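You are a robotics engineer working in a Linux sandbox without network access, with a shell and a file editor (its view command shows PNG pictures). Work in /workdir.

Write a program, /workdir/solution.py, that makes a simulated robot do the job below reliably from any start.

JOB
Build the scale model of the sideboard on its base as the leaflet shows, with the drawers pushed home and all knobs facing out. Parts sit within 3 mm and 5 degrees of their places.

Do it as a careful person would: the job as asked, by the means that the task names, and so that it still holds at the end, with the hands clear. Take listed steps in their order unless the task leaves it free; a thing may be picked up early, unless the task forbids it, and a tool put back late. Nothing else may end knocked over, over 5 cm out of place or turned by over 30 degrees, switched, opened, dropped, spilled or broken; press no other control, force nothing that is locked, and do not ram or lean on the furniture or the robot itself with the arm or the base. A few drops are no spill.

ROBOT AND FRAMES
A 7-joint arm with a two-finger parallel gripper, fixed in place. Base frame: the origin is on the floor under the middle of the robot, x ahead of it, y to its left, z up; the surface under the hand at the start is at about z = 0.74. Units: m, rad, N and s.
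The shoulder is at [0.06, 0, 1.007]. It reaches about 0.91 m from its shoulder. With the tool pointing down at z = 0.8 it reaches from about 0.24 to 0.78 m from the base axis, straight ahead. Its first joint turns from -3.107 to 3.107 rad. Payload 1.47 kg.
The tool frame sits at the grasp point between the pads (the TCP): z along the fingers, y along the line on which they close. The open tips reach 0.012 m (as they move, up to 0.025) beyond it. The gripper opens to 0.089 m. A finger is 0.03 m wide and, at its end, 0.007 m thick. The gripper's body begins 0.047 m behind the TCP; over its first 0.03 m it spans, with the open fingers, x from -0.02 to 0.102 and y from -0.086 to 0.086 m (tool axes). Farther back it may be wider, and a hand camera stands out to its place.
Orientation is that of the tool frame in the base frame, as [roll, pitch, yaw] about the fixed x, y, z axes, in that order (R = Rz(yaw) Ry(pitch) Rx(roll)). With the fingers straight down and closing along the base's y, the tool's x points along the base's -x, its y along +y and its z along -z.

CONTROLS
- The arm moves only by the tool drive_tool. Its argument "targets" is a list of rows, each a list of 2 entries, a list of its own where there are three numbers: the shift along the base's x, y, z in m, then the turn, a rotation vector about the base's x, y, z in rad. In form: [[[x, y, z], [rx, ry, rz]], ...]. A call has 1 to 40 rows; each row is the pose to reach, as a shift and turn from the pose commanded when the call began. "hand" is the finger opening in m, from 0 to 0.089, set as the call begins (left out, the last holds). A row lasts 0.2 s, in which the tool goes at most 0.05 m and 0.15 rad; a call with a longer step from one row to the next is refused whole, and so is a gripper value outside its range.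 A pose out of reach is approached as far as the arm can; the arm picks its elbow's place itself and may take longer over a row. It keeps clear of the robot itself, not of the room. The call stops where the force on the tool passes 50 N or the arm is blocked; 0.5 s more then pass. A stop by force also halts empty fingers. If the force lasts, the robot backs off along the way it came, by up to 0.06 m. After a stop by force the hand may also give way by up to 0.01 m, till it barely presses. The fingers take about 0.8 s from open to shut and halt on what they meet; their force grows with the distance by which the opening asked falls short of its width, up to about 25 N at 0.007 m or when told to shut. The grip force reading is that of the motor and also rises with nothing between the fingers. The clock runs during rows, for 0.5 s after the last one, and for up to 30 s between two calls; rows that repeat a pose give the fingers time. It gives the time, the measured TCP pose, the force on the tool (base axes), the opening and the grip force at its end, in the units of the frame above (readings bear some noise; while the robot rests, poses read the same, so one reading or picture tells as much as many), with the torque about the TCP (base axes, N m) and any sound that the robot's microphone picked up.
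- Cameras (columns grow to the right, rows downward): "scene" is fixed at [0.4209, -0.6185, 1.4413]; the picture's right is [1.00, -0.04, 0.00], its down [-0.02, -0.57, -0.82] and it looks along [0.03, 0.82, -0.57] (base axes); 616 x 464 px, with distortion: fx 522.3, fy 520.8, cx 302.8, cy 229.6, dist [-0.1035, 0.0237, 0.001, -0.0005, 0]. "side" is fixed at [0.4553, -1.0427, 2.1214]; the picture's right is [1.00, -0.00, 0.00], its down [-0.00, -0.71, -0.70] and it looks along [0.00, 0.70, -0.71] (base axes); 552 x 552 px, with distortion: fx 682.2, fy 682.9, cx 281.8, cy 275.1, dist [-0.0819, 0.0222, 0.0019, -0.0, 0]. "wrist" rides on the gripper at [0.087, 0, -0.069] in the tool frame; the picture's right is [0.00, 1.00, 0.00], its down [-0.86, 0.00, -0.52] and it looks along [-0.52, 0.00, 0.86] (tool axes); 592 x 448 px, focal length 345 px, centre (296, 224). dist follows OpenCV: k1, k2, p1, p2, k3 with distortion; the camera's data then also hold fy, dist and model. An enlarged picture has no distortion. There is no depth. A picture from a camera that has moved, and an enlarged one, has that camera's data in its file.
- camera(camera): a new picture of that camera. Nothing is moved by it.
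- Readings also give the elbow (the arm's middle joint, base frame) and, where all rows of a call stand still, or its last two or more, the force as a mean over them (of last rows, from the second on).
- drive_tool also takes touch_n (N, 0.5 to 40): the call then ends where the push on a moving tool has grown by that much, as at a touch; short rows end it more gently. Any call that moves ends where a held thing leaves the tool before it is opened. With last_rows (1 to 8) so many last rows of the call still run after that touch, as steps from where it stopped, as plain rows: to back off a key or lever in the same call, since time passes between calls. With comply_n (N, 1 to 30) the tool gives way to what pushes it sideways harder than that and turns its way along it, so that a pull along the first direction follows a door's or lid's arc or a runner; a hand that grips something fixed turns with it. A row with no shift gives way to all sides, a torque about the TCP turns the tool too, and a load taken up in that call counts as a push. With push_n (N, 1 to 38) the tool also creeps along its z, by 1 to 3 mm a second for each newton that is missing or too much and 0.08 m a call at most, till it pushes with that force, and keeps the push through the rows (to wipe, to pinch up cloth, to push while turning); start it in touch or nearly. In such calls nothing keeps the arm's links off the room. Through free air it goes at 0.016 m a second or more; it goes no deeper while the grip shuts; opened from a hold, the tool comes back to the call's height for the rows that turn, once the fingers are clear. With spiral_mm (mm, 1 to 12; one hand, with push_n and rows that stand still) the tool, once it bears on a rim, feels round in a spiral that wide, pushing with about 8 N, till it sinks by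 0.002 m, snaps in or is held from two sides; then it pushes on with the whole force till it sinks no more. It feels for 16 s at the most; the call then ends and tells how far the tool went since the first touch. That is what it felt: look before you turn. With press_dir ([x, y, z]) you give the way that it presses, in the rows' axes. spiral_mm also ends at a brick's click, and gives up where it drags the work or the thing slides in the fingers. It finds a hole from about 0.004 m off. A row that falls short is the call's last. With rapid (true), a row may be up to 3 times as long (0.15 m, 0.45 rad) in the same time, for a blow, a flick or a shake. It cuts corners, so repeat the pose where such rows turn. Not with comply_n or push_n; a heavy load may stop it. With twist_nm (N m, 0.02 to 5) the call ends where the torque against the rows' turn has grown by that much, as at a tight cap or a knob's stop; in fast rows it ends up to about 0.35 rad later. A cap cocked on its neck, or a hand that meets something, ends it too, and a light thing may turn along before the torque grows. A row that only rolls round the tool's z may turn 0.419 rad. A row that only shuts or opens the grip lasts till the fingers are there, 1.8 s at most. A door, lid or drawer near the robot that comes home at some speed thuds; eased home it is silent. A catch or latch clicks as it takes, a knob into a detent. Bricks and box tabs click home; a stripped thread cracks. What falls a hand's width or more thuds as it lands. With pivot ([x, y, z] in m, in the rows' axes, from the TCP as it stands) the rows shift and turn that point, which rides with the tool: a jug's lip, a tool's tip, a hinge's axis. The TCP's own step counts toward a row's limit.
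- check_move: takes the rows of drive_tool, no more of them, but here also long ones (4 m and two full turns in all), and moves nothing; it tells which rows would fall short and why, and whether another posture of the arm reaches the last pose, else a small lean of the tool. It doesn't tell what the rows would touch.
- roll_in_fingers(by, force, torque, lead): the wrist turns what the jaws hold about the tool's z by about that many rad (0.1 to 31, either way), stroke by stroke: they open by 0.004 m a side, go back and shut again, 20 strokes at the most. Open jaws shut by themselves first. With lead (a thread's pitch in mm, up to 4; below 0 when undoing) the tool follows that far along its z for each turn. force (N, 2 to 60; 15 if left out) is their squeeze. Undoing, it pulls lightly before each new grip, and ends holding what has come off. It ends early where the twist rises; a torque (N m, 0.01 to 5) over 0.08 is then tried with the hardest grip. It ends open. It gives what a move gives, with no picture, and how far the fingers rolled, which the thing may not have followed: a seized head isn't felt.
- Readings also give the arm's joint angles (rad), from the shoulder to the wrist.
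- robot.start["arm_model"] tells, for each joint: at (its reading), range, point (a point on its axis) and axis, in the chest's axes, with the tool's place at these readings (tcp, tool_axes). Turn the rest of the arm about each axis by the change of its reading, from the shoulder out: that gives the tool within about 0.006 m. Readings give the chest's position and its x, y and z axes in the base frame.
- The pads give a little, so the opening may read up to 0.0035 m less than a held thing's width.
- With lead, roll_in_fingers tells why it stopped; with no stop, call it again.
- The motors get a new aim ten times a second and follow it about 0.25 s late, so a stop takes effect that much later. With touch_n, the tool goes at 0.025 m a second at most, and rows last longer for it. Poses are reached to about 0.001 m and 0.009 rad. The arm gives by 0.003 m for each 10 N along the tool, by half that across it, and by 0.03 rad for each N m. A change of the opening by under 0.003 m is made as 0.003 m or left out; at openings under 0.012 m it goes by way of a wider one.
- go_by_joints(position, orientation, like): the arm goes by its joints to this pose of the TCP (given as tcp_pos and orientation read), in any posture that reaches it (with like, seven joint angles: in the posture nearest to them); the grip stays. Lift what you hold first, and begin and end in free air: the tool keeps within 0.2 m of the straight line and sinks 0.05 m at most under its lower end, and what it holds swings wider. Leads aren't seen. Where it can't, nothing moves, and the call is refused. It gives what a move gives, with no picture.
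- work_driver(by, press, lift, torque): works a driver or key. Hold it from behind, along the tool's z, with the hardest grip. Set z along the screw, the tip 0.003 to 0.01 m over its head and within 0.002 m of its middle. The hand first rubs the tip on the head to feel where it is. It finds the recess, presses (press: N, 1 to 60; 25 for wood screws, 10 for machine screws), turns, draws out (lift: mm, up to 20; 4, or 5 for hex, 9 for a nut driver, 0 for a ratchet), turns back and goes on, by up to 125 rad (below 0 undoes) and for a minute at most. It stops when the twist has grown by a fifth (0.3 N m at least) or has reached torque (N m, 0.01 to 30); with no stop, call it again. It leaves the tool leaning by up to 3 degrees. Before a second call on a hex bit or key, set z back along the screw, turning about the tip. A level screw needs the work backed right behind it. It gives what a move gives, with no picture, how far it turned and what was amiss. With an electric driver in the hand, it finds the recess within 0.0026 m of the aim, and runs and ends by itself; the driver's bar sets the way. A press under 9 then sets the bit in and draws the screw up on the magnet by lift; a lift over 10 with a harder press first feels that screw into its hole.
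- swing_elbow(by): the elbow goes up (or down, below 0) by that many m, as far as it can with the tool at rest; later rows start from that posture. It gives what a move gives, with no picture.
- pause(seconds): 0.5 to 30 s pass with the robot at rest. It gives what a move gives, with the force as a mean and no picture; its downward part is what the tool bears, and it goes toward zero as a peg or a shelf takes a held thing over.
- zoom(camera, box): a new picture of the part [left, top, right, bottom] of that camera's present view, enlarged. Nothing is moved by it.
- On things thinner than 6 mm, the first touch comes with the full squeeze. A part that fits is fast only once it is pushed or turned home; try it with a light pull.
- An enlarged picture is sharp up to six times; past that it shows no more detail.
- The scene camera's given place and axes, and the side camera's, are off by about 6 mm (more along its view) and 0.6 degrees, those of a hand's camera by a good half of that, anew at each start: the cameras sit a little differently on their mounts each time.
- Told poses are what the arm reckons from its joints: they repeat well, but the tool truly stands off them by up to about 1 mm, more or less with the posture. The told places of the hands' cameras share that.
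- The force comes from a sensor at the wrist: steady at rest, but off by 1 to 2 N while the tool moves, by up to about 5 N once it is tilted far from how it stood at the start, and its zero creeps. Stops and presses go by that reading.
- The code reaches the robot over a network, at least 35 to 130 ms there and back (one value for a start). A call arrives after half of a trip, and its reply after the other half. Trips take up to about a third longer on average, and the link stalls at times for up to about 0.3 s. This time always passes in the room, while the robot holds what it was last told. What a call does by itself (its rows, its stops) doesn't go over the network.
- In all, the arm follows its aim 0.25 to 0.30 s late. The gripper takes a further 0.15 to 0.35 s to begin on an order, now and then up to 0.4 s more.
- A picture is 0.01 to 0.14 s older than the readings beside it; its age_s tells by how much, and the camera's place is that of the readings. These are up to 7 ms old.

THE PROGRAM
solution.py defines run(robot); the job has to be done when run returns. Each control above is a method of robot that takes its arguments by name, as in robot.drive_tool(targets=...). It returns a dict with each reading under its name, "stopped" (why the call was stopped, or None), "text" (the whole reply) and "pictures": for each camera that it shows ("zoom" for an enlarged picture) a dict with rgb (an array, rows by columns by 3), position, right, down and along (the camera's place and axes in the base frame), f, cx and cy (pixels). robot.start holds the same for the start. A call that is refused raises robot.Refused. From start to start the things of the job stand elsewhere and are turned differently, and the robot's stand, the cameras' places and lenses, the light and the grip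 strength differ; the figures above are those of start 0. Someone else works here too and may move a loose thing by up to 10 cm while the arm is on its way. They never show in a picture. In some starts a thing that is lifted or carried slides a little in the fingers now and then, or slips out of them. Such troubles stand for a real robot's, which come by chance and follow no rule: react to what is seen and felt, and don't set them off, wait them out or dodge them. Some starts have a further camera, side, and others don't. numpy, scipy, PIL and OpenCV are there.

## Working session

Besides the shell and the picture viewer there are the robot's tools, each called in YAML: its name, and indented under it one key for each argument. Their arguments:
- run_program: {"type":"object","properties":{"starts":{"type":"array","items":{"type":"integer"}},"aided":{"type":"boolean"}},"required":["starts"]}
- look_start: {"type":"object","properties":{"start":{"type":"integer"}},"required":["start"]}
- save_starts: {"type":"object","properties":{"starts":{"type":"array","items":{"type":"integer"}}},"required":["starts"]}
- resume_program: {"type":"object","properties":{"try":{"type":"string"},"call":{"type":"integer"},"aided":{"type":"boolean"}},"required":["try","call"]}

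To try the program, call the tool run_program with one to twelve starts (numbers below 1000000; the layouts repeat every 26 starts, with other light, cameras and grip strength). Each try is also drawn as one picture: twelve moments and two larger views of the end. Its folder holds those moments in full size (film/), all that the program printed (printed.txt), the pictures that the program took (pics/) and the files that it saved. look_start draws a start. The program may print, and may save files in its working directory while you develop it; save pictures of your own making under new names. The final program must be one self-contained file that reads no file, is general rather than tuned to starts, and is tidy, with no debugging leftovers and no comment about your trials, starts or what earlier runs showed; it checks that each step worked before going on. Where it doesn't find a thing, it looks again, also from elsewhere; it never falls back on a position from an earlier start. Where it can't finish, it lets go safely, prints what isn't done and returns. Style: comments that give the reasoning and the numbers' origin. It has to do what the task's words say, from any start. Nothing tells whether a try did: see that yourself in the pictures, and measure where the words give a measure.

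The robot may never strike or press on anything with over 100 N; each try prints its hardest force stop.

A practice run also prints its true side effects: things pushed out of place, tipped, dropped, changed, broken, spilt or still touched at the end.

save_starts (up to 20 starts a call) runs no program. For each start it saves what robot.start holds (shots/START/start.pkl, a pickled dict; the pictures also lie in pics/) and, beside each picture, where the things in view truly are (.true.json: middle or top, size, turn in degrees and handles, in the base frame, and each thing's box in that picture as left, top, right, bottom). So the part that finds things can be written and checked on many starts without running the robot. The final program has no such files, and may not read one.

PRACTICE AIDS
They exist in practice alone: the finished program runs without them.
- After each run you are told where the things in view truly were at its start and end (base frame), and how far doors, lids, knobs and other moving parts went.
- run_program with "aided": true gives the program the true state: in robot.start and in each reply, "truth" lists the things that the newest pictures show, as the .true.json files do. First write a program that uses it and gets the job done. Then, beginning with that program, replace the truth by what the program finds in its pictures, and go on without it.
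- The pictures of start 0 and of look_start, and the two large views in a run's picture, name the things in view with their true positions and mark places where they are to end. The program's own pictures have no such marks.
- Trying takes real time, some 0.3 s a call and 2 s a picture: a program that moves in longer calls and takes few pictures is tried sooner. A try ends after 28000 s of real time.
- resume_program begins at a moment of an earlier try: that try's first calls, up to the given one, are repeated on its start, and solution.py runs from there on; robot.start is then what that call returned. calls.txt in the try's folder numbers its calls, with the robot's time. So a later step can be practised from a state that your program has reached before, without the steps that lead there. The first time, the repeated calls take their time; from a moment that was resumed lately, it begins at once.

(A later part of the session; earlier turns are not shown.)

```bash
cd /workdir && ls && wc -l src/*.py
```

```text
build.sh
dev
log.txt
mont.py
pics
runs
shots
solution.py
src
start0
v
   261 src/a_geom.py
   384 src/b_vision.py
   279 src/c_arm.py
   222 src/d_kit.py
   342 src/e_bench.py
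   668 src/f_job.py
  2156 total
```

```bash
cd /workdir && cat src/a_geom.py src/b_vision.py
```

```text
"""Builds the scale model of the sideboard as its leaflet shows.

Every part is known as a set of boxes. A part is located by laying the edges of those boxes
over the edges in the hand camera's pictures: where it lies, again just before the fingers
close, in the hand over its place, and once more when it has been let go. The same boxes keep
the hand clear of everything on the bench. Parts go in by touch, and the depth that they reach
tells whether they are seated.

Lengths are in mm and poses are 4 x 4 matrices; metres appear only in the calls to the robot.
The model's frame stands on the middle of its base: x to the right as seen from the front,
y to the back, z up. The front is the side that faces the robot, as the leaflet does.
"""
import contextlib
import functools
import itertools

import cv2
import numpy as np
from scipy.spatial import cKDTree
from scipy.spatial.transform import Rotation

TABLE = 740.0
X, Y, Z = np.eye(3)


class Trouble(Exception):
    """A step did not work out; the message says which and how."""


# ---------------------------------------------------------------------------- poses

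def pose(shift=(0, 0, 0), turn=(0, 0, 0)):
    """A pose from a shift and a rotation vector."""
    result = np.eye(4)
    result[:3, :3] = cv2.Rodrigues(np.array(turn, float))[0]
    result[:3, 3] = shift
    return result


def spin(axis, degrees):
    return pose(turn=np.radians(degrees) * np.asarray(axis, float))


def inverse(frame):
    return np.linalg.inv(frame)


def apply(frame, points):
    return np.asarray(points, float) @ frame[:3, :3].T + frame[:3, 3]


def shifted(frame, shift):
    """The pose moved along the robot's axes."""
    return pose(shift) @ frame


def turn_of(frame):
    return Rotation.from_matrix(frame[:3, :3]).as_rotvec()


def angle_between(first, second):
    return np.degrees(np.linalg.norm(turn_of(first @ inverse(second))))


def distance(first, second):
    return np.linalg.norm(first[:3, 3] - second[:3, 3])


def turned(frame, point, axis, degrees):
    """The pose turned about an axis through a point."""
    return pose(point) @ spin(axis, degrees) @ pose(-point) @ frame


def line(start, goal, step):
    """Poses along a straight line, up to step apart and within the 0.15 rad that a row may turn."""
    turn = turn_of(goal @ inverse(start))
    count = int(np.ceil(max(distance(goal, start) / step, np.linalg.norm(turn) / 0.14, 1)))
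    return [pose(start[:3, 3] + share * (goal - start)[:3, 3], share * turn) @ pose(turn=turn_of(start))
            for share in np.arange(1, count + 1) / count]


def heading(vector):
    return np.degrees(np.arctan2(vector[1], vector[0]))


def wrapped(degrees):
    return (degrees + 180.0) % 360.0 - 180.0


# ---------------------------------------------------------------------------- shapes

def block(x, y, z, chamfer=0.2, upright_chamfer=None):
    """A box; each extent is a width about zero or a pair of limits.

    Edges that are not chamfered are rounded by about 0.2 mm. A chamfer of None marks a box
    that only stands in for a round thing and has no edges to look for.
    """
    limits = np.array([sorted(e) if np.ndim(e) else (-e / 2, e / 2) for e in (x, y, z)], float)
    return limits[:, 0], limits[:, 1], chamfer, chamfer if upright_chamfer is None else upright_chamfer


class Solids:
    """Boxes somewhere in the room, as things that hide others or stand in the way."""

    def __init__(self, axes=(), centres=(), halves=()):
        self.axes = np.reshape(axes, (-1, 3, 3))
        self.centres = np.reshape(centres, (-1, 3))
        self.halves = np.reshape(halves, (-1, 3))

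    @classmethod
    def of(cls, blocks):
        low, high = (np.array([b[k] for b in blocks]) for k in (0, 1))
        return cls([np.eye(3)] * len(low), (low + high) / 2, (high - low) / 2)

    def __add__(self, other):
        return Solids(np.r_[self.axes, other.axes], np.r_[self.centres, other.centres],
                      np.r_[self.halves, other.halves])

    def at(self, frame):
        return Solids(frame[:3, :3] @ self.axes, apply(frame, self.centres), self.halves)

    def grown(self, margin):
        return Solids(self.axes, self.centres, self.halves + margin)

    def corners(self):
        signs = np.array(list(itertools.product((-1, 1), repeat=3)))
        return self.centres[:, None] + np.einsum("mij,mkj->mki", self.axes, self.halves[:, None] * signs)

    def span(self, direction):
        """The least and the greatest coordinate along a direction."""
        along = self.corners() @ direction
        return along.min(), along.max()

    def local(self, points):
        """The points in the frame of each box, by box and point."""
        return (points[None] - self.centres[:, None]) @ self.axes

    def contain(self, points):
        return (np.abs(self.local(points)) <= self.halves[:, None]).all(2).any(0)

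    def hide(self, points, eyes):
        """For each point, whether a box cuts the line from it to the eye."""
        start = self.local(points)
        way = self.local(np.atleast_2d(eyes)) - start
        way[np.abs(way) < 1e-9] = 1e-9
        first, second = ((s * self.halves[:, None] - start) / way for s in (-1, 1))
        enter, leave = np.minimum(first, second).max(2), np.maximum(first, second).min(2)
        return ((enter < leave) & (leave > 0) & (enter < 1)).any(0)

    def gap(self, other, enough=60.0):
        """The least gap between the two sets, from their separating axes; below 0 they overlap."""
        between = other.centres[None] - self.centres[:, None]
        radii = np.linalg.norm(self.halves, axis=1)[:, None] + np.linalg.norm(other.halves, axis=1)
        i, j = np.nonzero(np.linalg.norm(between, axis=2) - radii < enough)
        if not len(i):
            return enough
        mine, theirs = self.axes[i].transpose(0, 2, 1), other.axes[j].transpose(0, 2, 1)
        crossed = np.cross(mine[:, :, None], theirs[:, None]).reshape(-1, 9, 3)
        length = np.linalg.norm(crossed, axis=2, keepdims=True)
        crossed = np.where(length > 1e-3, crossed / np.maximum(length, 1e-3), mine[:, :1])
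        axes = np.concatenate([mine, theirs, crossed], axis=1)
        apart = (np.abs(axes @ between[i, j, :, None]) - np.abs(axes @ self.axes[i]) @ self.halves[i, :, None]
                 - np.abs(axes @ other.axes[j]) @ other.halves[j, :, None])
        return min(enough, apart.max(1).min())


class Shape:
    """A rigid thing made of boxes, with points spread along its outer edges.

    Holes are sunk into it and marks are painted on it; both only add edges.
    """

    def __init__(self, blocks, holes=(), marks=(), spacing=3.0):
        self.solids = Solids.of(blocks)
        filled, hollow = Solids.of([*blocks, *marks]), Solids.of(holes)
        quadrants = np.array(list(itertools.product((-1, 1), repeat=2)))
        found = {}
        for low, high, *chamfers in [*blocks, *holes, *marks]:
            for axis in range(3 if chamfers[0] is not None else 0):
                across = np.delete(np.eye(3), axis, axis=0)
                length, chamfer = high[axis] - low[axis], chamfers[axis == 2]
                count = max(2, round(length / spacing))
                for quadrant in quadrants if length > 0.5 else ():
                    points = np.tile(np.where(quadrant @ across > 0, high, low), (count, 1))
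                    points[:, axis] = low[axis] + chamfer + (length - 2 * chamfer) * (np.arange(count) + 0.5) / count
                    # An outer edge has wood in just one of the four quadrants round it.
                    probes = points + 0.1 * (quadrants @ across)[:, None]
                    wood = np.array([filled.contain(p) & ~hollow.contain(p) for p in probes])
                    for k in np.flatnonzero(wood.sum(0) == 1):
                        normals = -quadrants[wood[:, k].argmax()][:, None] * across
                        found[tuple(points[k].round(1))] = (points[k], np.eye(3)[axis], normals, chamfer, length)
        self.points, self.tangents, self.normals, self.chamfers, lengths = map(np.array, zip(*found.values()))
        # Short edges fix what long ones leave free, so they must not be outvoted.
        self.weights = np.minimum(1.0, np.sqrt(12.0 / lengths))

    @classmethod
    def joined(cls, members):
        """Several shapes, each with its pose, to be fitted as one."""
        whole = cls.__new__(cls)
        whole.solids = sum((shape.solids.at(frame) for shape, frame in members), Solids())
        whole.points = np.concatenate([apply(frame, shape.points) for shape, frame in members])
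        whole.tangents = np.concatenate([shape.tangents @ frame[:3, :3].T for shape, frame in members])
        whole.normals = np.concatenate([shape.normals @ frame[:3, :3].T for shape, frame in members])
        whole.chamfers = np.concatenate([shape.chamfers for shape, _ in members])
        whole.weights = np.concatenate([shape.weights for shape, _ in members])
        return whole


class Thing:
    """A shape at a pose in the robot's frame."""

    def __init__(self, shape, frame):
        self.shape, self.frame = shape, frame

    def solids(self):
        return self.shape.solids.at(self.frame)


def solids_of(things):
    return sum((thing.solids() for thing in things), Solids())


# ---------------------------------------------------------------------------- the hand

WIDEST = 89.0
# The camera's nominal mount in the tool frame: columns are its right, down and along.
MOUNT = pose((86.7, 0, -69.3), (0, -np.arcsin(0.517), 0)) @ spin(Z, 90)


def tip_reach(opening):
    """How far the tips lie beyond the TCP: the fingers swing on 55 mm links (fitted by touch)."""
    return np.sqrt(55.0 ** 2 - (opening / 2 - 10) ** 2) - 30.0


def fingers(opening):
    """Pads, their backing, knuckles and links in the tool frame, from pictures of the hand."""
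    tip, blocks = tip_reach(opening), []
    for side in (-1, 1):
        for width, thickness, near, far in ((30, 7, 0, 38), (17, 13, 7, 50), (26, 20, 36, 55), (24, 36, 46, 60),
                                            (24, min(50, 86.5 - opening / 2), 58, 110)):
            blocks.append(block(width, (side * opening / 2, side * (opening / 2 + thickness)), (tip - far, tip - near)))
    return Solids.of(blocks)


# Palm, gripper with wrist, and the camera on its bracket.
HAND_BODY = Solids.of([block(46, 100, (-85, -47)), block((-60, 45), 100, (-290, -85)), block((45, 112), 50, (-140, -47))])


def hand(opening):
    return fingers(opening) + HAND_BODY


def touching(tool, way, opening, solids):
    """The tool, moved along the way to where its fingers, coming from afar, first touch the solids."""
    tool, tips = shifted(tool, -150 * way), fingers(opening)
    for _ in range(80):
        gap = tips.at(tool).gap(solids)
        if gap < 0.02:
            break
        tool = shifted(tool, gap * way)
    return tool
# ---------------------------------------------------------------------------- pictures

def edge_field(image):
    """Edge direction (as a doubled angle) times a strength that saturates at 1.

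    Gradients count relative to the brightness, so that shade and exposure matter little. Steps
    under about 3 % a pixel, such as wood grain and noise, stay weak.
    """
    image = cv2.GaussianBlur(image, (0, 0), 0.7)
    scale = 8 * (image.mean(2, keepdims=True) + 40)
    gx, gy = cv2.Sobel(image, cv2.CV_32F, 1, 0) / scale, cv2.Sobel(image, cv2.CV_32F, 0, 1) / scale
    xx, yy, xy = (gx * gx).mean(2), (gy * gy).mean(2), (gx * gy).mean(2)
    field = np.dstack([xx - yy, 2 * xy]) / (xx + yy + 0.03 ** 2)[..., None]
    return cv2.GaussianBlur(field.astype(np.float32), (0, 0), 0.6)


def doubled(normals):
    return np.stack([normals[..., 0] ** 2 - normals[..., 1] ** 2, 2 * normals[..., 0] * normals[..., 1]], axis=-1)


def told_camera(picture):
    frame = np.eye(4)
    frame[:3, :3] = Rotation.from_matrix(np.c_[picture["right"], picture["down"], picture["along"]]).as_matrix()
    frame[:3, 3] = 1000 * np.asarray(picture["position"])
    return frame


class Lens:
    """How the camera really sits, as a correction to its told pose; shared by all views."""

    def __init__(self):
        self.offset = np.eye(4)


class View:
    """One picture; robot holds the parts of the robot that may be in its way."""

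    def __init__(self, picture, lens, robot=Solids()):
        self.image = picture["rgb"].astype(np.float32)
        self.size = np.array(self.image.shape[1::-1])
        self.focal, self.centre = picture["f"], np.array([picture["cx"], picture["cy"]])
        self.told, self.lens, self.robot = told_camera(picture), lens, robot

    @property
    def camera(self):
        return self.told @ self.lens.offset

    def pixels(self, seen):
        """Array coordinates of points that are given in the camera's frame."""
        return seen[..., :2] / np.maximum(seen[..., 2:], 1.0) * self.focal + self.centre - 0.5

    def shows(self, points, blockers):
        seen = apply(inverse(self.camera), points)
        pixels = self.pixels(seen)
        shown = (seen[:, 2] > 10) & (pixels > 3).all(1) & (pixels < self.size - 4).all(1)
        shown[shown] = ~(blockers + self.robot).hide(points[shown], self.camera[:3, 3])
        return shown

    def colours(self, points):
        where = self.pixels(apply(inverse(self.camera), points)).astype(np.float32)
        return cv2.remap(self.image, where[None], None, cv2.INTER_LINEAR)[0]

    def edges(self, shape, frame, blockers):
        """The shape's edge points that show: their places on it, normals in the picture, weights."""
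        to_camera = inverse(self.camera) @ frame
        towards = inverse(to_camera)[:3, 3] - shape.points
        towards /= np.linalg.norm(towards, axis=1, keepdims=True)
        facing = np.einsum("nkj,nj->nk", shape.normals, towards)
        use = (facing.max(1) > 0.03) & (np.abs((towards * shape.tangents).sum(1)) < 0.985)
        outside = shape.points + 0.25 * shape.normals.sum(1)
        use[use] = self.shows(apply(frame, outside[use]), blockers + shape.solids.at(frame))
        normals, facing = shape.normals[use], facing[use]
        # A chamfer has two edges. The one that shows best is the outline, or else the one
        # beside the face that looks up less, since the light comes from above.
        lit = normals @ frame[2, :3]
        outline = facing.min(1) < 0
        darker = np.where(np.abs(lit[:, 0] - lit[:, 1]) > 0.3, lit.argmin(1), facing.argmin(1))
        on_face = np.where(outline, np.where(facing.sum(1) > 0, facing.argmin(1), facing.argmax(1)), darker)
        points = shape.points[use] - shape.chamfers[use, None] * normals[np.arange(len(normals)), 1 - on_face]
        along = self.pixels(apply(to_camera, points + shape.tangents[use])) - self.pixels(apply(to_camera, points))
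        along /= np.linalg.norm(along, axis=1, keepdims=True) + 1e-9
        return points, along[:, ::-1] * (1, -1), shape.weights[use]

    def crossings(self, seen, normals, reach):
        """The four strongest picture edges within reach (mm) of each point, along its normal."""
< truncated lines 347-398 >
        middle = np.clip((low + high) / 2, half, whole.size - half)
        box = np.r_[middle - half, middle + half].round().astype(int).tolist()
        return self.robot.zoom(camera=self.name, box=box)["pictures"]["zoom"]


# ---------------------------------------------------------------------------- fitting shapes

class Fit:
    """A fitted pose; score is the share of the shown edges that the pictures bear out."""

    def __init__(self, frame, score=0.0, shown=0.0):
        self.frame, self.score, self.shown = frame, score, shown

    @property
    def evidence(self):
        """Borne edges count for the fit and missed ones against it; chance bears out up to half."""
        return self.shown * (self.score - 0.55)


def leeway(x, y, z, about_x, about_y, about_z):
    """Spreads of a pose in mm and degrees, as a vector in mm and radians."""
    return np.r_[x, y, z, np.radians([about_x, about_y, about_z])]


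def refine(views, shape, start, spread, blockers, pivot=None, reaches=(2.0, 1.0, 0.6), calibrate=False):
    """Moves the shape until its edges lie on those in the pictures.

    spread is how far it may be from start, along and about the axes of pivot (the robot's axes
    at the shape's origin by default). With calibrate, the camera's seat is fitted as well.
    """
    pivot = pose(start[:3, 3]) if pivot is None else pivot
    seat = leeway(5, 5, 5, 0.6, 0.6, 0.6) if calibrate else np.full(6, 1e-6)
    prior = np.diag(1 / np.r_[spread, seat] ** 2)
    lens, first_seat = views[0].lens, views[0].lens.offset
    change, frame = np.zeros(12), start
    for reach in reaches:
        found = []
        for view in views:
            points, normals, weights = view.edges(shape, frame, blockers)
            if len(points) > 3:
                seen = apply(inverse(view.camera) @ frame, points)
                found.append((view, points, normals, weights, *view.crossings(seen, normals, reach)))
        if not found:
            return Fit(start)
        for width in reach * np.array([0.6, 0.5, 0.4, 0.3, 0.25]):
            normal, right, borne, shown = prior.copy(), -prior @ change, 0.0, 0.0
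            for view, points, normals, weights, places, strengths in found:
                seen = apply(inverse(view.camera) @ frame, points)
                pixel = seen[:, 2:] / view.focal
                misses = (places - (view.pixels(seen) * normals).sum(1, keepdims=True)) * pixel
                trust = strengths / (1 + (misses / np.maximum(width, 0.7 * pixel)) ** 2) ** 2
                pick = np.arange(len(points)), trust.argmax(1)
                # Errors along one edge are alike, so each point is given a generous 0.3 mm.
                weight = weights * trust[pick] / (0.3 ** 2 + pixel[:, 0] ** 2)
                slope = np.c_[normals, -(normals * seen[:, :2]).sum(1) / seen[:, 2]]
                pivoted = slope @ (inverse(view.camera) @ pivot)[:3, :3]
                lever = apply(inverse(pivot) @ frame, points) - change[:3]
                rows = np.c_[pivoted, np.cross(lever, pivoted), -slope, -np.cross(seen, slope)]
                normal += rows.T @ (weight[:, None] * rows)
                right += rows.T @ (weight * misses[pick])
                hit = (np.abs(misses) < np.maximum(0.4, pixel)) * np.minimum(1.0, 2 * strengths)
                borne, shown = borne + weights @ hit.max(1), shown + weights.sum()
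            change += np.linalg.solve(normal, right)
            frame = pivot @ pose(change[:3], change[3:6]) @ inverse(pivot) @ start
            if calibrate:
                lens.offset = first_seat @ pose(change[6:9], change[9:])
    return Fit(frame, borne / shown, shown)


def search(views, shape, start, spans, blockers, pivot=None, step=1.0, keep=3):
    """Tries a grid of poses within spans of start (as in refine) and gives the best distinct ones."""
    pivot = pose(start[:3, 3]) if pivot is None else pivot
    to_pivot = inverse(pivot) @ start
    seen = [(view, *view.edges(shape, start, blockers)) for view in views]
    seen = [entry for entry in seen if len(entry[1]) > 3]
    if not seen:
        return []
    lever = np.linalg.norm(apply(to_pivot, np.concatenate([entry[1] for entry in seen])), axis=1)
    steps = np.r_[[step] * 3, [1.5 * step / np.percentile(lever, 85)] * 3]
    grids = [s * np.arange(-int(span / s), int(span / s) + 1) for span, s in zip(spans, steps)]
    shifts = np.array(list(itertools.product(*grids[:3])))
    turns = np.array(list(itertools.product(*grids[3:])))
    scores = np.zeros((len(turns), len(shifts)))
    for view, *edges in seen:
        points, normals, weights = (column[::len(edges[0]) // 250 + 1] for column in edges)
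        to_camera = inverse(view.camera) @ pivot
        points = apply(to_pivot, points)
        shrink = min(1.0, 1.3 / step * np.median(apply(to_camera, points)[:, 2]) / view.focal)
        field = edge_field(cv2.resize(view.image, None, fx=shrink, fy=shrink, interpolation=cv2.INTER_AREA))
        wanted = doubled(normals) * weights[:, None]
        for k, turn in enumerate(turns):
            moved = apply(to_camera @ pose(turn=turn), points) + (shifts @ to_camera[:3, :3].T)[:, None]
            where = ((view.pixels(moved) + 0.5) * shrink - 0.5).astype(np.float32)
            scores[k] += np.einsum("snk,nk->s", cv2.remap(field, where, None, cv2.INTER_LINEAR), wanted)
    best = []
    for index in np.argsort(-scores, axis=None)[:300]:
        change = np.r_[shifts[index % len(shifts)], turns[index // len(shifts)]]
        if len(best) < keep and all(np.abs((change - other) / steps).max() > 2.5 for other in best):
            best.append(change)
    return [pivot @ pose(change[:3], change[3:]) @ to_pivot for change in best]


def locate(views, shape, start, spans, spread, blockers, pivot=None, step=1.0):
    """Search, then refine; gives the fit that the pictures bear out best."""
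    guesses = search(views, shape, start, spans, blockers, pivot, step)
    fits = [refine(views, shape, guess, spread, blockers, pivot, (2 * step, 1.0, 0.6)) for guess in guesses]
    return max(fits, key=lambda fit: fit.score, default=Fit(start))


class Strays:
    """The edges in a set of views that none of the known things accounts for."""

    def __init__(self, views, middle, known):
        self.views, self.fields, self.scales, self.known = views, [], [], solids_of(known)
        for view in views:
            # At 1.5 mm a pixel, a board's two faces still have an edge each.
            scale = min(1.0, np.linalg.norm(middle - view.camera[:3, 3]) / view.focal / 1.5)
            field = edge_field(cv2.resize(view.image, None, fx=scale, fy=scale, interpolation=cv2.INTER_AREA))
            explained = np.zeros(field.shape[:2], np.uint8)
            for thing in known:
                points = view.edges(thing.shape, thing.frame, self.known)[0]
                for pixel in (view.pixels(apply(inverse(view.camera) @ thing.frame, points)) + 0.5) * scale:
                    cv2.circle(explained, pixel.astype(int).tolist(), 2, 1, -1)
            self.fields.append(field * (explained == 0)[..., None])
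            self.scales.append(scale)

    def sample(self, points, blur):
        """For each view: its camera's axes, the points as it sees them, and the edge field there."""
        for view, field, scale in zip(self.views, self.fields, self.scales):
            seen = apply(inverse(view.camera), points)
            where = ((view.pixels(seen) + 0.5) * scale - 0.5).astype(np.float32)
            yield view.camera[:3, :3], seen, cv2.remap(cv2.GaussianBlur(field, (0, 0), blur), where, None, cv2.INTER_LINEAR)

    def lines(self, points, count):
        """Those of the points that most surely lie on an edge, and its direction at each.

        An edge in a picture puts the true one in a plane through the camera. On a true edge the
        planes of all views share one direction.
        """
        spread = 0.0
        for axes, seen, value in self.sample(points, 0.5):
            angle = np.arctan2(value[..., 1], value[..., 0]) / 2
            normals = np.dstack([np.cos(angle), np.sin(angle)])
            planes = np.dstack([normals, -(normals * seen[..., :2]).sum(2) / seen[..., 2]]) @ axes.T
            spread = spread + np.einsum("mn,mni,mnj->mnij", np.linalg.norm(value, axis=2) / (planes ** 2).sum(2), planes, planes)
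        spread, points = spread.reshape(-1, 3, 3), points.reshape(-1, 3)
        strong = np.argsort(-np.trace(spread, axis1=1, axis2=2))[:10 * count]
        strong = strong[~self.known.grown(1.0).contain(points[strong])]
        sizes, directions = np.linalg.eigh(spread[strong])
        best = np.argsort(sizes @ (10, -2, -1))[:count]
        return points[strong[best]], directions[best, :, 0]

    def support(self, shape, turns, shifts, blur):
        """How well a box lies on them at each pose. It needs edges that run two ways, in several views."""
        sample = np.linspace(0, len(shape.points) - 1, 64).astype(int)
        axes, total = turns.as_matrix().transpose(0, 2, 1), 0.0
        for camera, seen, value in self.sample(shape.points[sample] @ axes + shifts[:, None], blur):
            ahead = shape.tangents[sample] @ axes @ camera
            along = ahead[..., :2] - seen[..., :2] * ahead[..., 2:] / seen[..., 2:]
            total = total - (value * doubled(along)).sum(2) / ((along ** 2).sum(2) + 0.05)
        ways = np.sqrt(np.maximum(total, 0) ** 2 @ shape.tangents[sample])
        return ways.sum(1) ** 2 - (ways ** 2).sum(1)

    def poses(self, shape, low, high, allowed):
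        """Likely poses of a box that lies any way round between the corners low and high.

        Each first guess has one of its edges on a found line. The better ones climb by small changes.
        """
        random = np.random.default_rng(0)
        points, directions = self.lines(random.uniform(low, high, (800, 1000, 3)), 3000)
        found, edge = random.integers(len(points), size=60000), random.integers(len(shape.points), size=60000)
        between = np.cross(shape.tangents[edge], directions[found])
        between *= (np.arccos((shape.tangents[edge] * directions[found]).sum(1)) / np.linalg.norm(between, axis=1))[:, None]
        turns = Rotation.from_rotvec(directions[found] * random.uniform(0, 2 * np.pi, (len(found), 1))) * Rotation.from_rotvec(between)
        shifts = points[found] - turns.apply(shape.points[edge])
        for keep, brood, blur, step in ((1500, 1, 2.0, 0), (300, 20, 1.6, 5), (100, 60, 1.2, 4), (40, 100, 0.8, 3), (40, 100, 0.6, 1.5)):
            parents = np.repeat(np.arange(len(shifts)), brood)
            # Steps come in all sizes, and the first child of each parent is its copy.
            size = step * random.uniform(size=(len(parents), 1)) * (np.arange(len(parents)) % brood > 0)[:, None]
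            turns = turns[parents] * Rotation.from_rotvec(size * random.normal(0, 0.025, (len(parents), 3)))
            shifts = shifts[parents] + size * random.normal(size=(len(parents), 3))
            scores = np.concatenate([self.support(shape, turns[k:k + 6000], shifts[k:k + 6000], blur)
                                     for k in range(0, len(shifts), 6000)])
            chosen = []
            for k in (brood * np.arange(len(scores) // brood) + scores.reshape(-1, brood).argmax(1))[
                    np.argsort(-scores.reshape(-1, brood).max(1))]:
                crowd = (np.linalg.norm(shifts[chosen] - shifts[k], axis=1) < 8).sum()
                if crowd <= keep // 100 and allowed(pose(shifts[k], turns[int(k)].as_rotvec())):
                    chosen.append(k)
                    if len(chosen) == keep:
                        break
            turns, shifts = turns[chosen], shifts[chosen]
        return [pose(shift, turn) for shift, turn in zip(shifts, turns.as_rotvec())]


class Plan:
    """A rectangle of the bench in which shapes are looked for at any place and heading."""

    PIXEL = 2.0

    def __init__(self, views, frame, xs, ys):
        self.views, self.frame, self.fields = views, frame, {}
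        self.size = (int((xs[1] - xs[0]) / self.PIXEL), int((ys[1] - ys[0]) / self.PIXEL))
        self.ground = np.c_[self.PIXEL * frame[:2, :2], apply(frame, (xs[0], ys[0], 0))[:2]]

    def field(self, height):
        """Edges at this height agree between the views; those at other heights smear out."""
        if height not in self.fields:
            plans = [view.plan(self.ground, self.size, height) for view in self.views]
            total = sum(edge_field(image) * valid[..., None] for image, valid in plans)
            count = np.maximum(sum(valid for _, valid in plans), 1)[..., None]
            self.fields[height] = cv2.GaussianBlur((total / count).astype(np.float32), (0, 0), 0.8)
        return self.fields[height]

    def candidates(self, shape, rest, count, headings=360):
        """The likeliest poses of the shape when it rests as in rest, by the edges of its top faces."""
        points, tangents = apply(rest, shape.points), shape.tangents @ rest[:3, :3].T
        above = apply(rest, shape.points + 0.25 * shape.normals.sum(1))
        top = ((shape.normals @ rest[2, :3]).max(1) > 0.4) & (np.abs(tangents[:, 2]) < 0.2)
        top &= ~shape.solids.at(rest).hide(above, above + 500 * Z) & (points[:, 2] > TABLE + 2)
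        levels = []
        while top.any() and len(levels) < 2:
            level = max((top & (np.abs(points[:, 2] - z) < 5.5) for z in np.unique(points[top, 2].round())), key=np.sum)
            if not levels or level.sum() > 0.3 * levels[0].sum():
                levels.append(level)
            top &= ~level
        radius = np.linalg.norm(points[:, :2], axis=1).max()
        half = int(radius / self.PIXEL) + 2
        best, best_heading = np.full(self.size[::-1], -1.0), np.zeros(self.size[::-1])
        for angle in np.linspace(0, headings, int(np.radians(headings) * radius / 4.0), endpoint=False):
            turn, score = spin(Z, angle)[:2, :2], 0.0
            for level in levels:
                kernel = np.zeros((2 * half + 1, 2 * half + 1, 2), np.float32)
                cells = np.round(points[level, :2] @ turn.T / self.PIXEL).astype(int) + half
                np.add.at(kernel, (cells[:, 1], cells[:, 0]), -doubled(tangents[level, :2] @ turn.T))
                field = self.field(round(np.median(points[level, 2])))
                score = score + sum(cv2.filter2D(field[..., k], -1, kernel[..., k], borderType=cv2.BORDER_CONSTANT)
                                    for k in (0, 1))
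            best_heading[score > best] = angle
            best = np.maximum(best, score)
        peaks = np.argwhere((best == cv2.dilate(best, np.ones((7, 7)))) & (best > 0))
        peaks = sorted(peaks, key=lambda peak: -best[tuple(peak)])[:count]
        offset = heading(self.frame[:3, 0])
        return [pose((*self.ground @ (column, row, 1), 0)) @ spin(Z, offset + best_heading[row, column]) @ rest
                for row, column in peaks]
```

```bash
cd /workdir && sed -n 84,142p src/b_vision.py; cat src/c_arm.py
```

```text
    def crossings(self, seen, normals, reach):
        """The four strongest picture edges within reach (mm) of each point, along its normal."""
        pixels = self.pixels(seen)
        span = max(reach * self.focal / np.median(seen[:, 2]), 3.0)
        step = max(span / 12, 0.5)
        offsets = step * np.arange(-round(span / step) - 2, round(span / step) + 3)
        image = cv2.GaussianBlur(self.image, (0, 0), max(0.6, 0.7 * step))
        across = pixels[:, None] + offsets[:, None] * normals[:, None]
        sideways = max(1.5, step) * (normals[:, ::-1] * (1, -1))[:, None]
        profile = sum(cv2.remap(image, (across + k * sideways).astype(np.float32), None, cv2.INTER_LINEAR,
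                                borderMode=cv2.BORDER_REPLICATE) for k in (-1, 0, 1)) / 3
        slope = np.sqrt(((profile[:, 2:] - profile[:, :-2]) ** 2).mean(2)) * max(1.0, 1 / step)
        before, here, after = slope[:, :-2], slope[:, 1:-1], slope[:, 2:]
        strength = np.where((here > before) & (here >= after), here / (profile[:, 2:-2].mean(2) + 40), 0)
        vertex = offsets[2:-2] + step * 0.5 * (before - after) / np.minimum(before - 2 * here + after, -1e-6)
        best = np.argsort(-strength, axis=1)[:, :4]
        strength = np.take_along_axis(strength, best, 1)
        strength = np.where(strength > 0.03, strength ** 2 / (strength ** 2 + 0.08 ** 2), 0)
        return (pixels * normals).sum(1, keepdims=True) + np.take_along_axis(vertex, best, 1), strength

    def plan(self, ground, size, height):
        """The picture laid out on a level plane; ground maps the plan's pixels to the robot's x, y."""
        columns, rows = np.meshgrid(np.arange(size[0]), np.arange(size[1]))
        points = np.dstack([np.dstack([columns, rows, np.ones_like(rows)]) @ ground.T, np.full(rows.shape, height)])
        where = self.pixels(apply(inverse(self.camera), points)).astype(np.float32)
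        free = np.ones(self.image.shape[:2], np.uint8)
        for corners in self.robot.grown(3.0).corners():
            seen = apply(inverse(self.camera), corners)
            if seen[:, 2].min() > 10:
                cv2.fillConvexPoly(free, cv2.convexHull(self.pixels(seen).astype(np.int32)), 0)
        valid = cv2.erode(cv2.remap(free, where, None, cv2.INTER_NEAREST), np.ones((5, 5)))
        return cv2.remap(self.image, where, None, cv2.INTER_LINEAR), valid


class Camera:
    """One of the cameras. The fixed ones distort, except in enlarged pictures, so they always enlarge."""

    def __init__(self, robot, name):
        self.robot, self.name, self.lens = robot, name, Lens()
        self.whole = View(robot.start["pictures"][name], self.lens)

    def picture(self, frame, points, margin):
        """A picture from the told pose, enlarged as far as it holds the points with a margin (mm)."""
        whole = self.whole
        low, high = np.zeros(2), whole.size
        seen = apply(inverse(frame @ self.lens.offset), np.reshape(points, (-1, 3)))
        seen = seen[seen[:, 2] > 20]
        if len(seen):
            pixels, rim = whole.pixels(seen), margin * whole.focal / seen[:, 2:]
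            low, high = np.clip([(pixels - rim).min(0), (pixels + rim).max(0)], 0, whole.size)
        zoom = np.clip((whole.size / np.maximum(high - low, 1)).min(), 1.0, 6.0)
        if zoom < 1.1 and self.name == "wrist":
            return self.robot.camera(camera=self.name)["pictures"][self.name]
        half = whole.size / max(zoom, 1.1) / 2
        middle = np.clip((low + high) / 2, half, whole.size - half)
        box = np.r_[middle - half, middle + half].round().astype(int).tolist()
        return self.robot.zoom(camera=self.name, box=box)["pictures"]["zoom"]


# ---------------------------------------------------------------------------- the arm

OUT_OF_REACH = "out of reach"


class Kinematics:
    """The arm's joints, from the model that the robot gives at the start."""

    def __init__(self, start):
        model, chest = start["arm_model"], np.eye(4)
        chest[:3, :3] = np.transpose(start["chest axes"])
        chest[:3, 3] = 1000 * np.array(start["chest position"])
        self.zero, self.limits = np.array(model["at"]), np.array(model["range"])
        self.points = apply(chest, 1000 * np.array(model["point"]))
        self.axes = np.array(model["axis"]) @ chest[:3, :3].T
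        self.axes /= np.linalg.norm(self.axes, axis=1, keepdims=True)
        self.tool = chest @ pose(1000 * np.array(model["tcp"]),
                                 Rotation.from_matrix(np.transpose(model["tool_axes"])).as_rotvec())
        self.shoulder = self.points[1]
        # The sixth joint can be as far from the shoulder as the straight arm is long. It lies
        # behind the TCP and off the tool's axis, on the side that the last joint turns it to.
        self.length = np.linalg.norm(self.points[3] - self.shoulder) + np.linalg.norm(self.points[5] - self.points[3])
        wrist = apply(inverse(self.tool), self.points[5])
        self.behind, self.aside = -wrist[2], np.hypot(*wrist[:2])

    def spare_reach(self, tool):
        """How much further the arm could stretch with the tool at this pose."""
        shoulder = apply(inverse(tool), self.shoulder)
        return self.length - np.hypot(np.hypot(*shoulder[:2]) - self.aside, shoulder[2] + self.behind)

    def within_reach(self, tool):
        """The pose, drawn in towards the robot as far as is needed to reach it."""
        inward = (self.shoulder - tool[:3, 3]) * (1, 1, 0)
        for share in np.arange(0, 0.6, 0.004):
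            if self.spare_reach(shifted(tool, share * inward)) > 3:
                break
        return shifted(tool, share * inward)

    def forward(self, angles):
        turns = Rotation.from_rotvec(self.axes * (angles - self.zero)[:, None]).as_matrix()
        frame, link, points, axes = np.eye(4), np.eye(4), [], []
        for point, axis, turn in zip(self.points, self.axes, turns):
            points.append(apply(frame, point))
            axes.append(frame[:3, :3] @ axis)
            link[:3, :3], link[:3, 3] = turn, point - turn @ point
            frame = frame @ link
        return frame @ self.tool, np.array(points), np.array(axes)

    def polar(self, tool):
        """Bearing and radius about the first joint, height, then the tool's roll and lean.

        A roll of 0 has the camera on the far side. The last joint follows the roll, and cannot
        pass through 180 degrees, where the camera faces the robot.
        """
        out = tool[:3, 3] - self.shoulder
        relative = spin(Z, -heading(out)) @ tool @ spin(X, 180)
        lean = np.cross(Z, relative[:3, 2])
        lean *= np.arccos(np.clip(relative[2, 2], -1, 1)) / (np.linalg.norm(lean) + 1e-12)
        roll = heading((pose(turn=-lean) @ relative)[:3, 0])
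        return np.array([heading(out), np.hypot(*out[:2]), tool[2, 3], roll, *np.degrees(lean[:2])])

    def from_polar(self, polar):
        bearing, radius, height, roll, *lean = polar
        return (pose((*self.shoulder[:2], height)) @ spin(Z, bearing) @ pose((radius, 0, 0), np.radians([*lean, 0]))
                @ spin(Z, roll) @ spin(X, 180))

    def posture(self, tool):
        """Joint angles for the pose with the elbow straight up, or None."""
        if self.spare_reach(tool) < 2:
            return None
        bearing, _, _, roll, *_ = self.polar(tool)
        angles, free = np.array([np.radians(bearing), 0.2, 0, 1.5, 0, 1.3, -np.radians(roll)]), [0, 1, 3, 4, 5, 6]
        for _ in range(40):
            reached, points, axes = self.forward(angles)
            # A radian is weighed as 300 mm, about the length of the hand.
            error = np.r_[tool[:3, 3] - reached[:3, 3], 300 * turn_of(tool @ inverse(reached))]
            if np.linalg.norm(error) < 0.3:
                inside = (angles > self.limits[:, 0] + 0.05) & (angles < self.limits[:, 1] - 0.05)
                return angles if inside.all() else None
            slope = np.r_[np.cross(axes, reached[:3, 3] - points).T, 300 * axes.T][:, free]
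            step = slope.T @ np.linalg.solve(slope @ slope.T + 25 * np.eye(6), error)
            angles[free] += step * min(1.0, 0.5 / np.abs(step).max())
        return None

    def strain(self, tool):
        """0 for an easy pose; it grows near the limits of reach and roll and with a straight wrist."""
        angles = self.posture(tool)
        # The arm turns its wrist over rather than bend it backwards, and may then run into a joint's end.
        if angles is None or abs(angles[6]) > 2.85 or angles[5] < 0.1:
            return np.inf
        return (max(0.0, 1 - self.spare_reach(tool) / 15) + 2 * max(0.0, abs(angles[6]) - 2.3)
                + 8 * max(0.0, 0.35 - angles[5]) + max(0.0, abs(angles[4]) - 1.2))


class Arm:
    """Moves the hand and takes its pictures.

    Poses are kept in the frame that the camera's told pose implies: that reading has no noise,
    while the TCP's reading has a small steady offset from it and some noise.
    """

    def __init__(self, robot):
        self.robot, self.joints, self.camera = robot, Kinematics(robot.start), Camera(robot, "wrist")
        # The reading has 0.15 mm of noise; its offset may be 0.7 mm and the mount's 3 mm.
        self.bias, self.normal, self.right = np.zeros(3), np.diag(np.repeat([0.15 / 0.7, 0.15 / 3], 3) ** 2), np.zeros(6)
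        self.read(robot.start)
        self.anchor(robot.start["pictures"]["wrist"])

    def read(self, reply):
        self.reading = pose(1000 * np.array(reply["tcp_pos"]), Rotation.from_euler("xyz", reply["orientation"]).as_rotvec())
        self.at = shifted(self.reading, self.bias)
        self.opening = 1000 * reply["gripper_width"]
        self.angles = np.array(reply["joint angles"])
        self.force = np.array(reply["contact_force"])

    def anchor(self, picture):
        """Takes the pose at which the picture was taken as the one that the next rows start from.

        The reading's offset stays put in the room and the mount's turns with the tool, so least
        squares over all pictures tell them apart.
        """
        tool = told_camera(picture) @ inverse(MOUNT)
        rows = np.c_[np.eye(3), tool[:3, :3]]
        self.normal += rows.T @ rows
        self.right += rows.T @ (tool - self.reading)[:3, 3]
        self.bias, mount = np.linalg.solve(self.normal, self.right).reshape(2, 3)
        self.at = self.aim = tool @ pose(-mount)

    def look(self, points=()):
        """A view of the hand camera, enlarged to the points."""
        picture = self.camera.picture(self.at @ MOUNT, points, 12.0)
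        self.anchor(picture)
        return View(picture, self.camera.lens, fingers(self.opening).grown(0.7).at(self.at))

    def solids(self):
        """The hand, and the links as bars 130 mm thick: what the arm hides from the fixed cameras."""
        points = self.joints.forward(self.angles)[1]
        whole = hand(self.opening).at(self.at)
        for start, end in itertools.pairwise([points[1] - 300 * Z, points[1], points[3], points[5]]):
            axes = np.linalg.qr(np.c_[end - start, X, Y])[0]
            whole += Solids(axes, (start + end) / 2, (np.linalg.norm(end - start) / 2 + 50, 65, 65))
        return whole

    def follow(self, path, **options):
        """Drives through the poses; gives the reason if the robot stops on the way."""
        path = list(path)
        while path:
            rows = []
            # A call has 40 rows at most, and a rotation vector is only clear below half a turn.
            while path and len(rows) < 40 and angle_between(path[0], self.aim) < 170:
                last = path.pop(0)
                rows.append([((last[:3, 3] - self.aim[:3, 3]) / 1000).tolist(), turn_of(last @ inverse(self.aim)).tolist()])
            reply = self.robot.drive_tool(targets=rows, **options)
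            self.read(reply)
            if reply["stopped"] or OUT_OF_REACH in reply["text"]:
                self.aim = self.at
                if "left the tool" in (reply["stopped"] or ""):
                    raise Trouble("the part slipped out of the fingers")
                return reply["stopped"] or OUT_OF_REACH
            self.aim = last
        return None

    def go(self, goal, step=45.0, **options):
        """A straight move; the repeated last row lets the arm, which follows late, come to rest."""
        return self.follow(line(self.aim, goal, step) + [goal], **options)

    def feel(self, goal, force=5.0):
        """A straight move that ends at a touch; gives how far short of the goal it ended.

        A stop takes effect 0.25 s late, so the first and last 9 mm, where touches are due, go at
        7.5 mm/s. 5 N is well above the sensor's error of 2 N and too little to shift a held part.
        """
        way = goal[:3, 3] - self.aim[:3, 3]
        way /= np.linalg.norm(way)
        rows = line(self.aim, goal, 1.5)
        rows = rows[:6] + rows[6:-6][2::3] + rows[6:][-6:]
        if not self.follow(rows + [goal], touch_n=force):
            return 0.0
        left = max(0.0, (goal - self.at)[:3, 3] @ way)
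        self.aim = shifted(goal, -left * way)
        return left

    def rub(self, path, force, **options):
        """Follows the path while pressing down; the first rows give the force time to build up."""
        self.follow([self.aim] * 3 + path, push_n=force, press_dir=[0, 0, -1], **options)
        self.aim = self.at

    def grip(self, opening):
        self.follow([self.aim], hand=opening / 1000)

    def rise(self, height):
        """Goes straight up, as far as the arm's reach allows."""
        path = [self.aim]
        for rise in np.arange(40, height + 40 - self.aim[2, 3], 40):
            path += line(path[-1], self.joints.within_reach(shifted(self.aim, rise * Z)), 48.0)
        self.follow(path)

    def unfold(self):
        """Goes by the joints, high over the bench, into the posture with the elbow up and the camera on the far side."""
        bearing = self.joints.polar(self.aim)[0]
        self.rise(TABLE + 420)
        for limit, radius in itertools.product((70, 35, 0), (520, 440)):
            goal = self.joints.from_polar([np.clip(bearing, -limit, limit), radius, TABLE + 460, 0, 0, 0])
            try:
                self.read(self.robot.go_by_joints(
                    position=(goal[:3, 3] / 1000).tolist(), like=self.joints.posture(goal).tolist(),
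                    orientation=Rotation.from_matrix(goal[:3, :3]).as_euler("xyz").tolist()))
            except self.robot.Refused:
                continue
            self.aim = self.at
            return

    def routes(self, goal):
        """Ways to the goal: up, round the first joint and down; the low and direct ones first."""
        first, last = self.joints.polar(self.aim), self.joints.polar(goal)
        for rise, radius in sorted(itertools.product(range(0, 330, 20), (2000, 520, 400)),
                                   key=lambda way: way[0] + 60 * (way[1] < 2000) + 30 * (way[1] < 500)):
            corners = [first]
            for end, inward in ((first, False), (first, True), (last, True), (last, False)):
                corner = end.copy()
                corner[2] = max(first[2], last[2]) + rise
                corner[1] = min(end[1], radius) if inward else end[1]
                corners.append(corner)
            corners.append(last)
            path = [self.aim]
            for start, end in zip(corners, corners[1:]):
                change = np.abs(end - start)
                length = np.linalg.norm([np.radians(change[0]) * max(start[1], end[1]), change[1], change[2]])
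                turn = abs((end - start)[0] + (end - start)[3]) + np.hypot(*change[4:])
                count = int(np.ceil(max(length / 42, turn / 7.5) - 0.01))
                for k in range(1, count + 1):
                    between = self.joints.within_reach(self.joints.from_polar(start + (end - start) * k / count))
                    path += line(path[-1], between, 48.0)
                # A repeated row keeps the arm, which follows late, from cutting the corner.
                path += path[-1:] * (count > 0)
            yield path + line(path[-1], goal, 48.0)

    def free_route(self, goal, body, obstacles):
        ends = [(end, body.at(end).gap(obstacles)) for end in (self.aim, goal)]

        def clear(tool, margin):
            needed = min([margin] + [gap - 1.5 + 0.5 * np.linalg.norm((tool - end)[:2, 3]) for end, gap in ends])
            return body.at(tool).gap(obstacles, 25.0) > needed

        # 20 mm covers tracking and the obstacles' uncertainty; less has to do right over the ends and in tight spots.
        for margin in (20.0, 6.0, 0.0):
            for path in self.routes(goal):
                if all(clear(tool, margin) for start, end in itertools.pairwise(path) for tool in line(start, end, 22.0)):
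                    return path[1:]
        raise Trouble("there is no free way for the hand")

    def travel(self, goal, obstacles, load=None, opening=None):
        """Goes to the goal through free air, with the load (in the tool frame) clear of everything."""
        body, options = hand(self.opening) + (load or Solids()), {}
        if opening is not None:
            body, options = body + fingers(opening), {"hand": opening / 1000}
        # The elbow wanders, as the third joint shows, until the first joint is at its end.
        for wound_up in (load is None and abs(self.angles[2]) > 0.7, True):
            if wound_up:
                self.unfold()
            stopped = self.follow(self.free_route(goal, body, obstacles), **options)
            if stopped != OUT_OF_REACH:
                break
        if stopped:
            raise Trouble(f"the arm stopped on its way: {stopped}")

    def view_poses(self, point, away, obstacles, rolls=(0, 45, -45, 90, -90, 135, -135), slants=(0, 15, 31, -15, -30)):
        """Poses from which the camera sees the point; the easy ones, and those listed early, first."""
        options = []
        for (rank, slant), (order, roll) in itertools.product(enumerate(slants), enumerate(rolls)):
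            upright = spin(Z, heading(point - self.joints.shoulder) + roll) @ spin(X, 180)
            tool = upright @ spin(Y, np.degrees(np.arcsin(-MOUNT[0, 2])) - slant)
            tool = shifted(tool, point - apply(tool @ MOUNT, (0, 0, away)))
            if hand(WIDEST).at(tool).gap(obstacles) > 20:
                options.append((0.3 * rank + 0.05 * order + self.joints.strain(tool), tool))
        tools = [tool for cost, tool in sorted(options, key=lambda option: option[0]) if cost < np.inf]
        if not tools:
            raise Trouble("the camera cannot get over the spot")
        return tools
```

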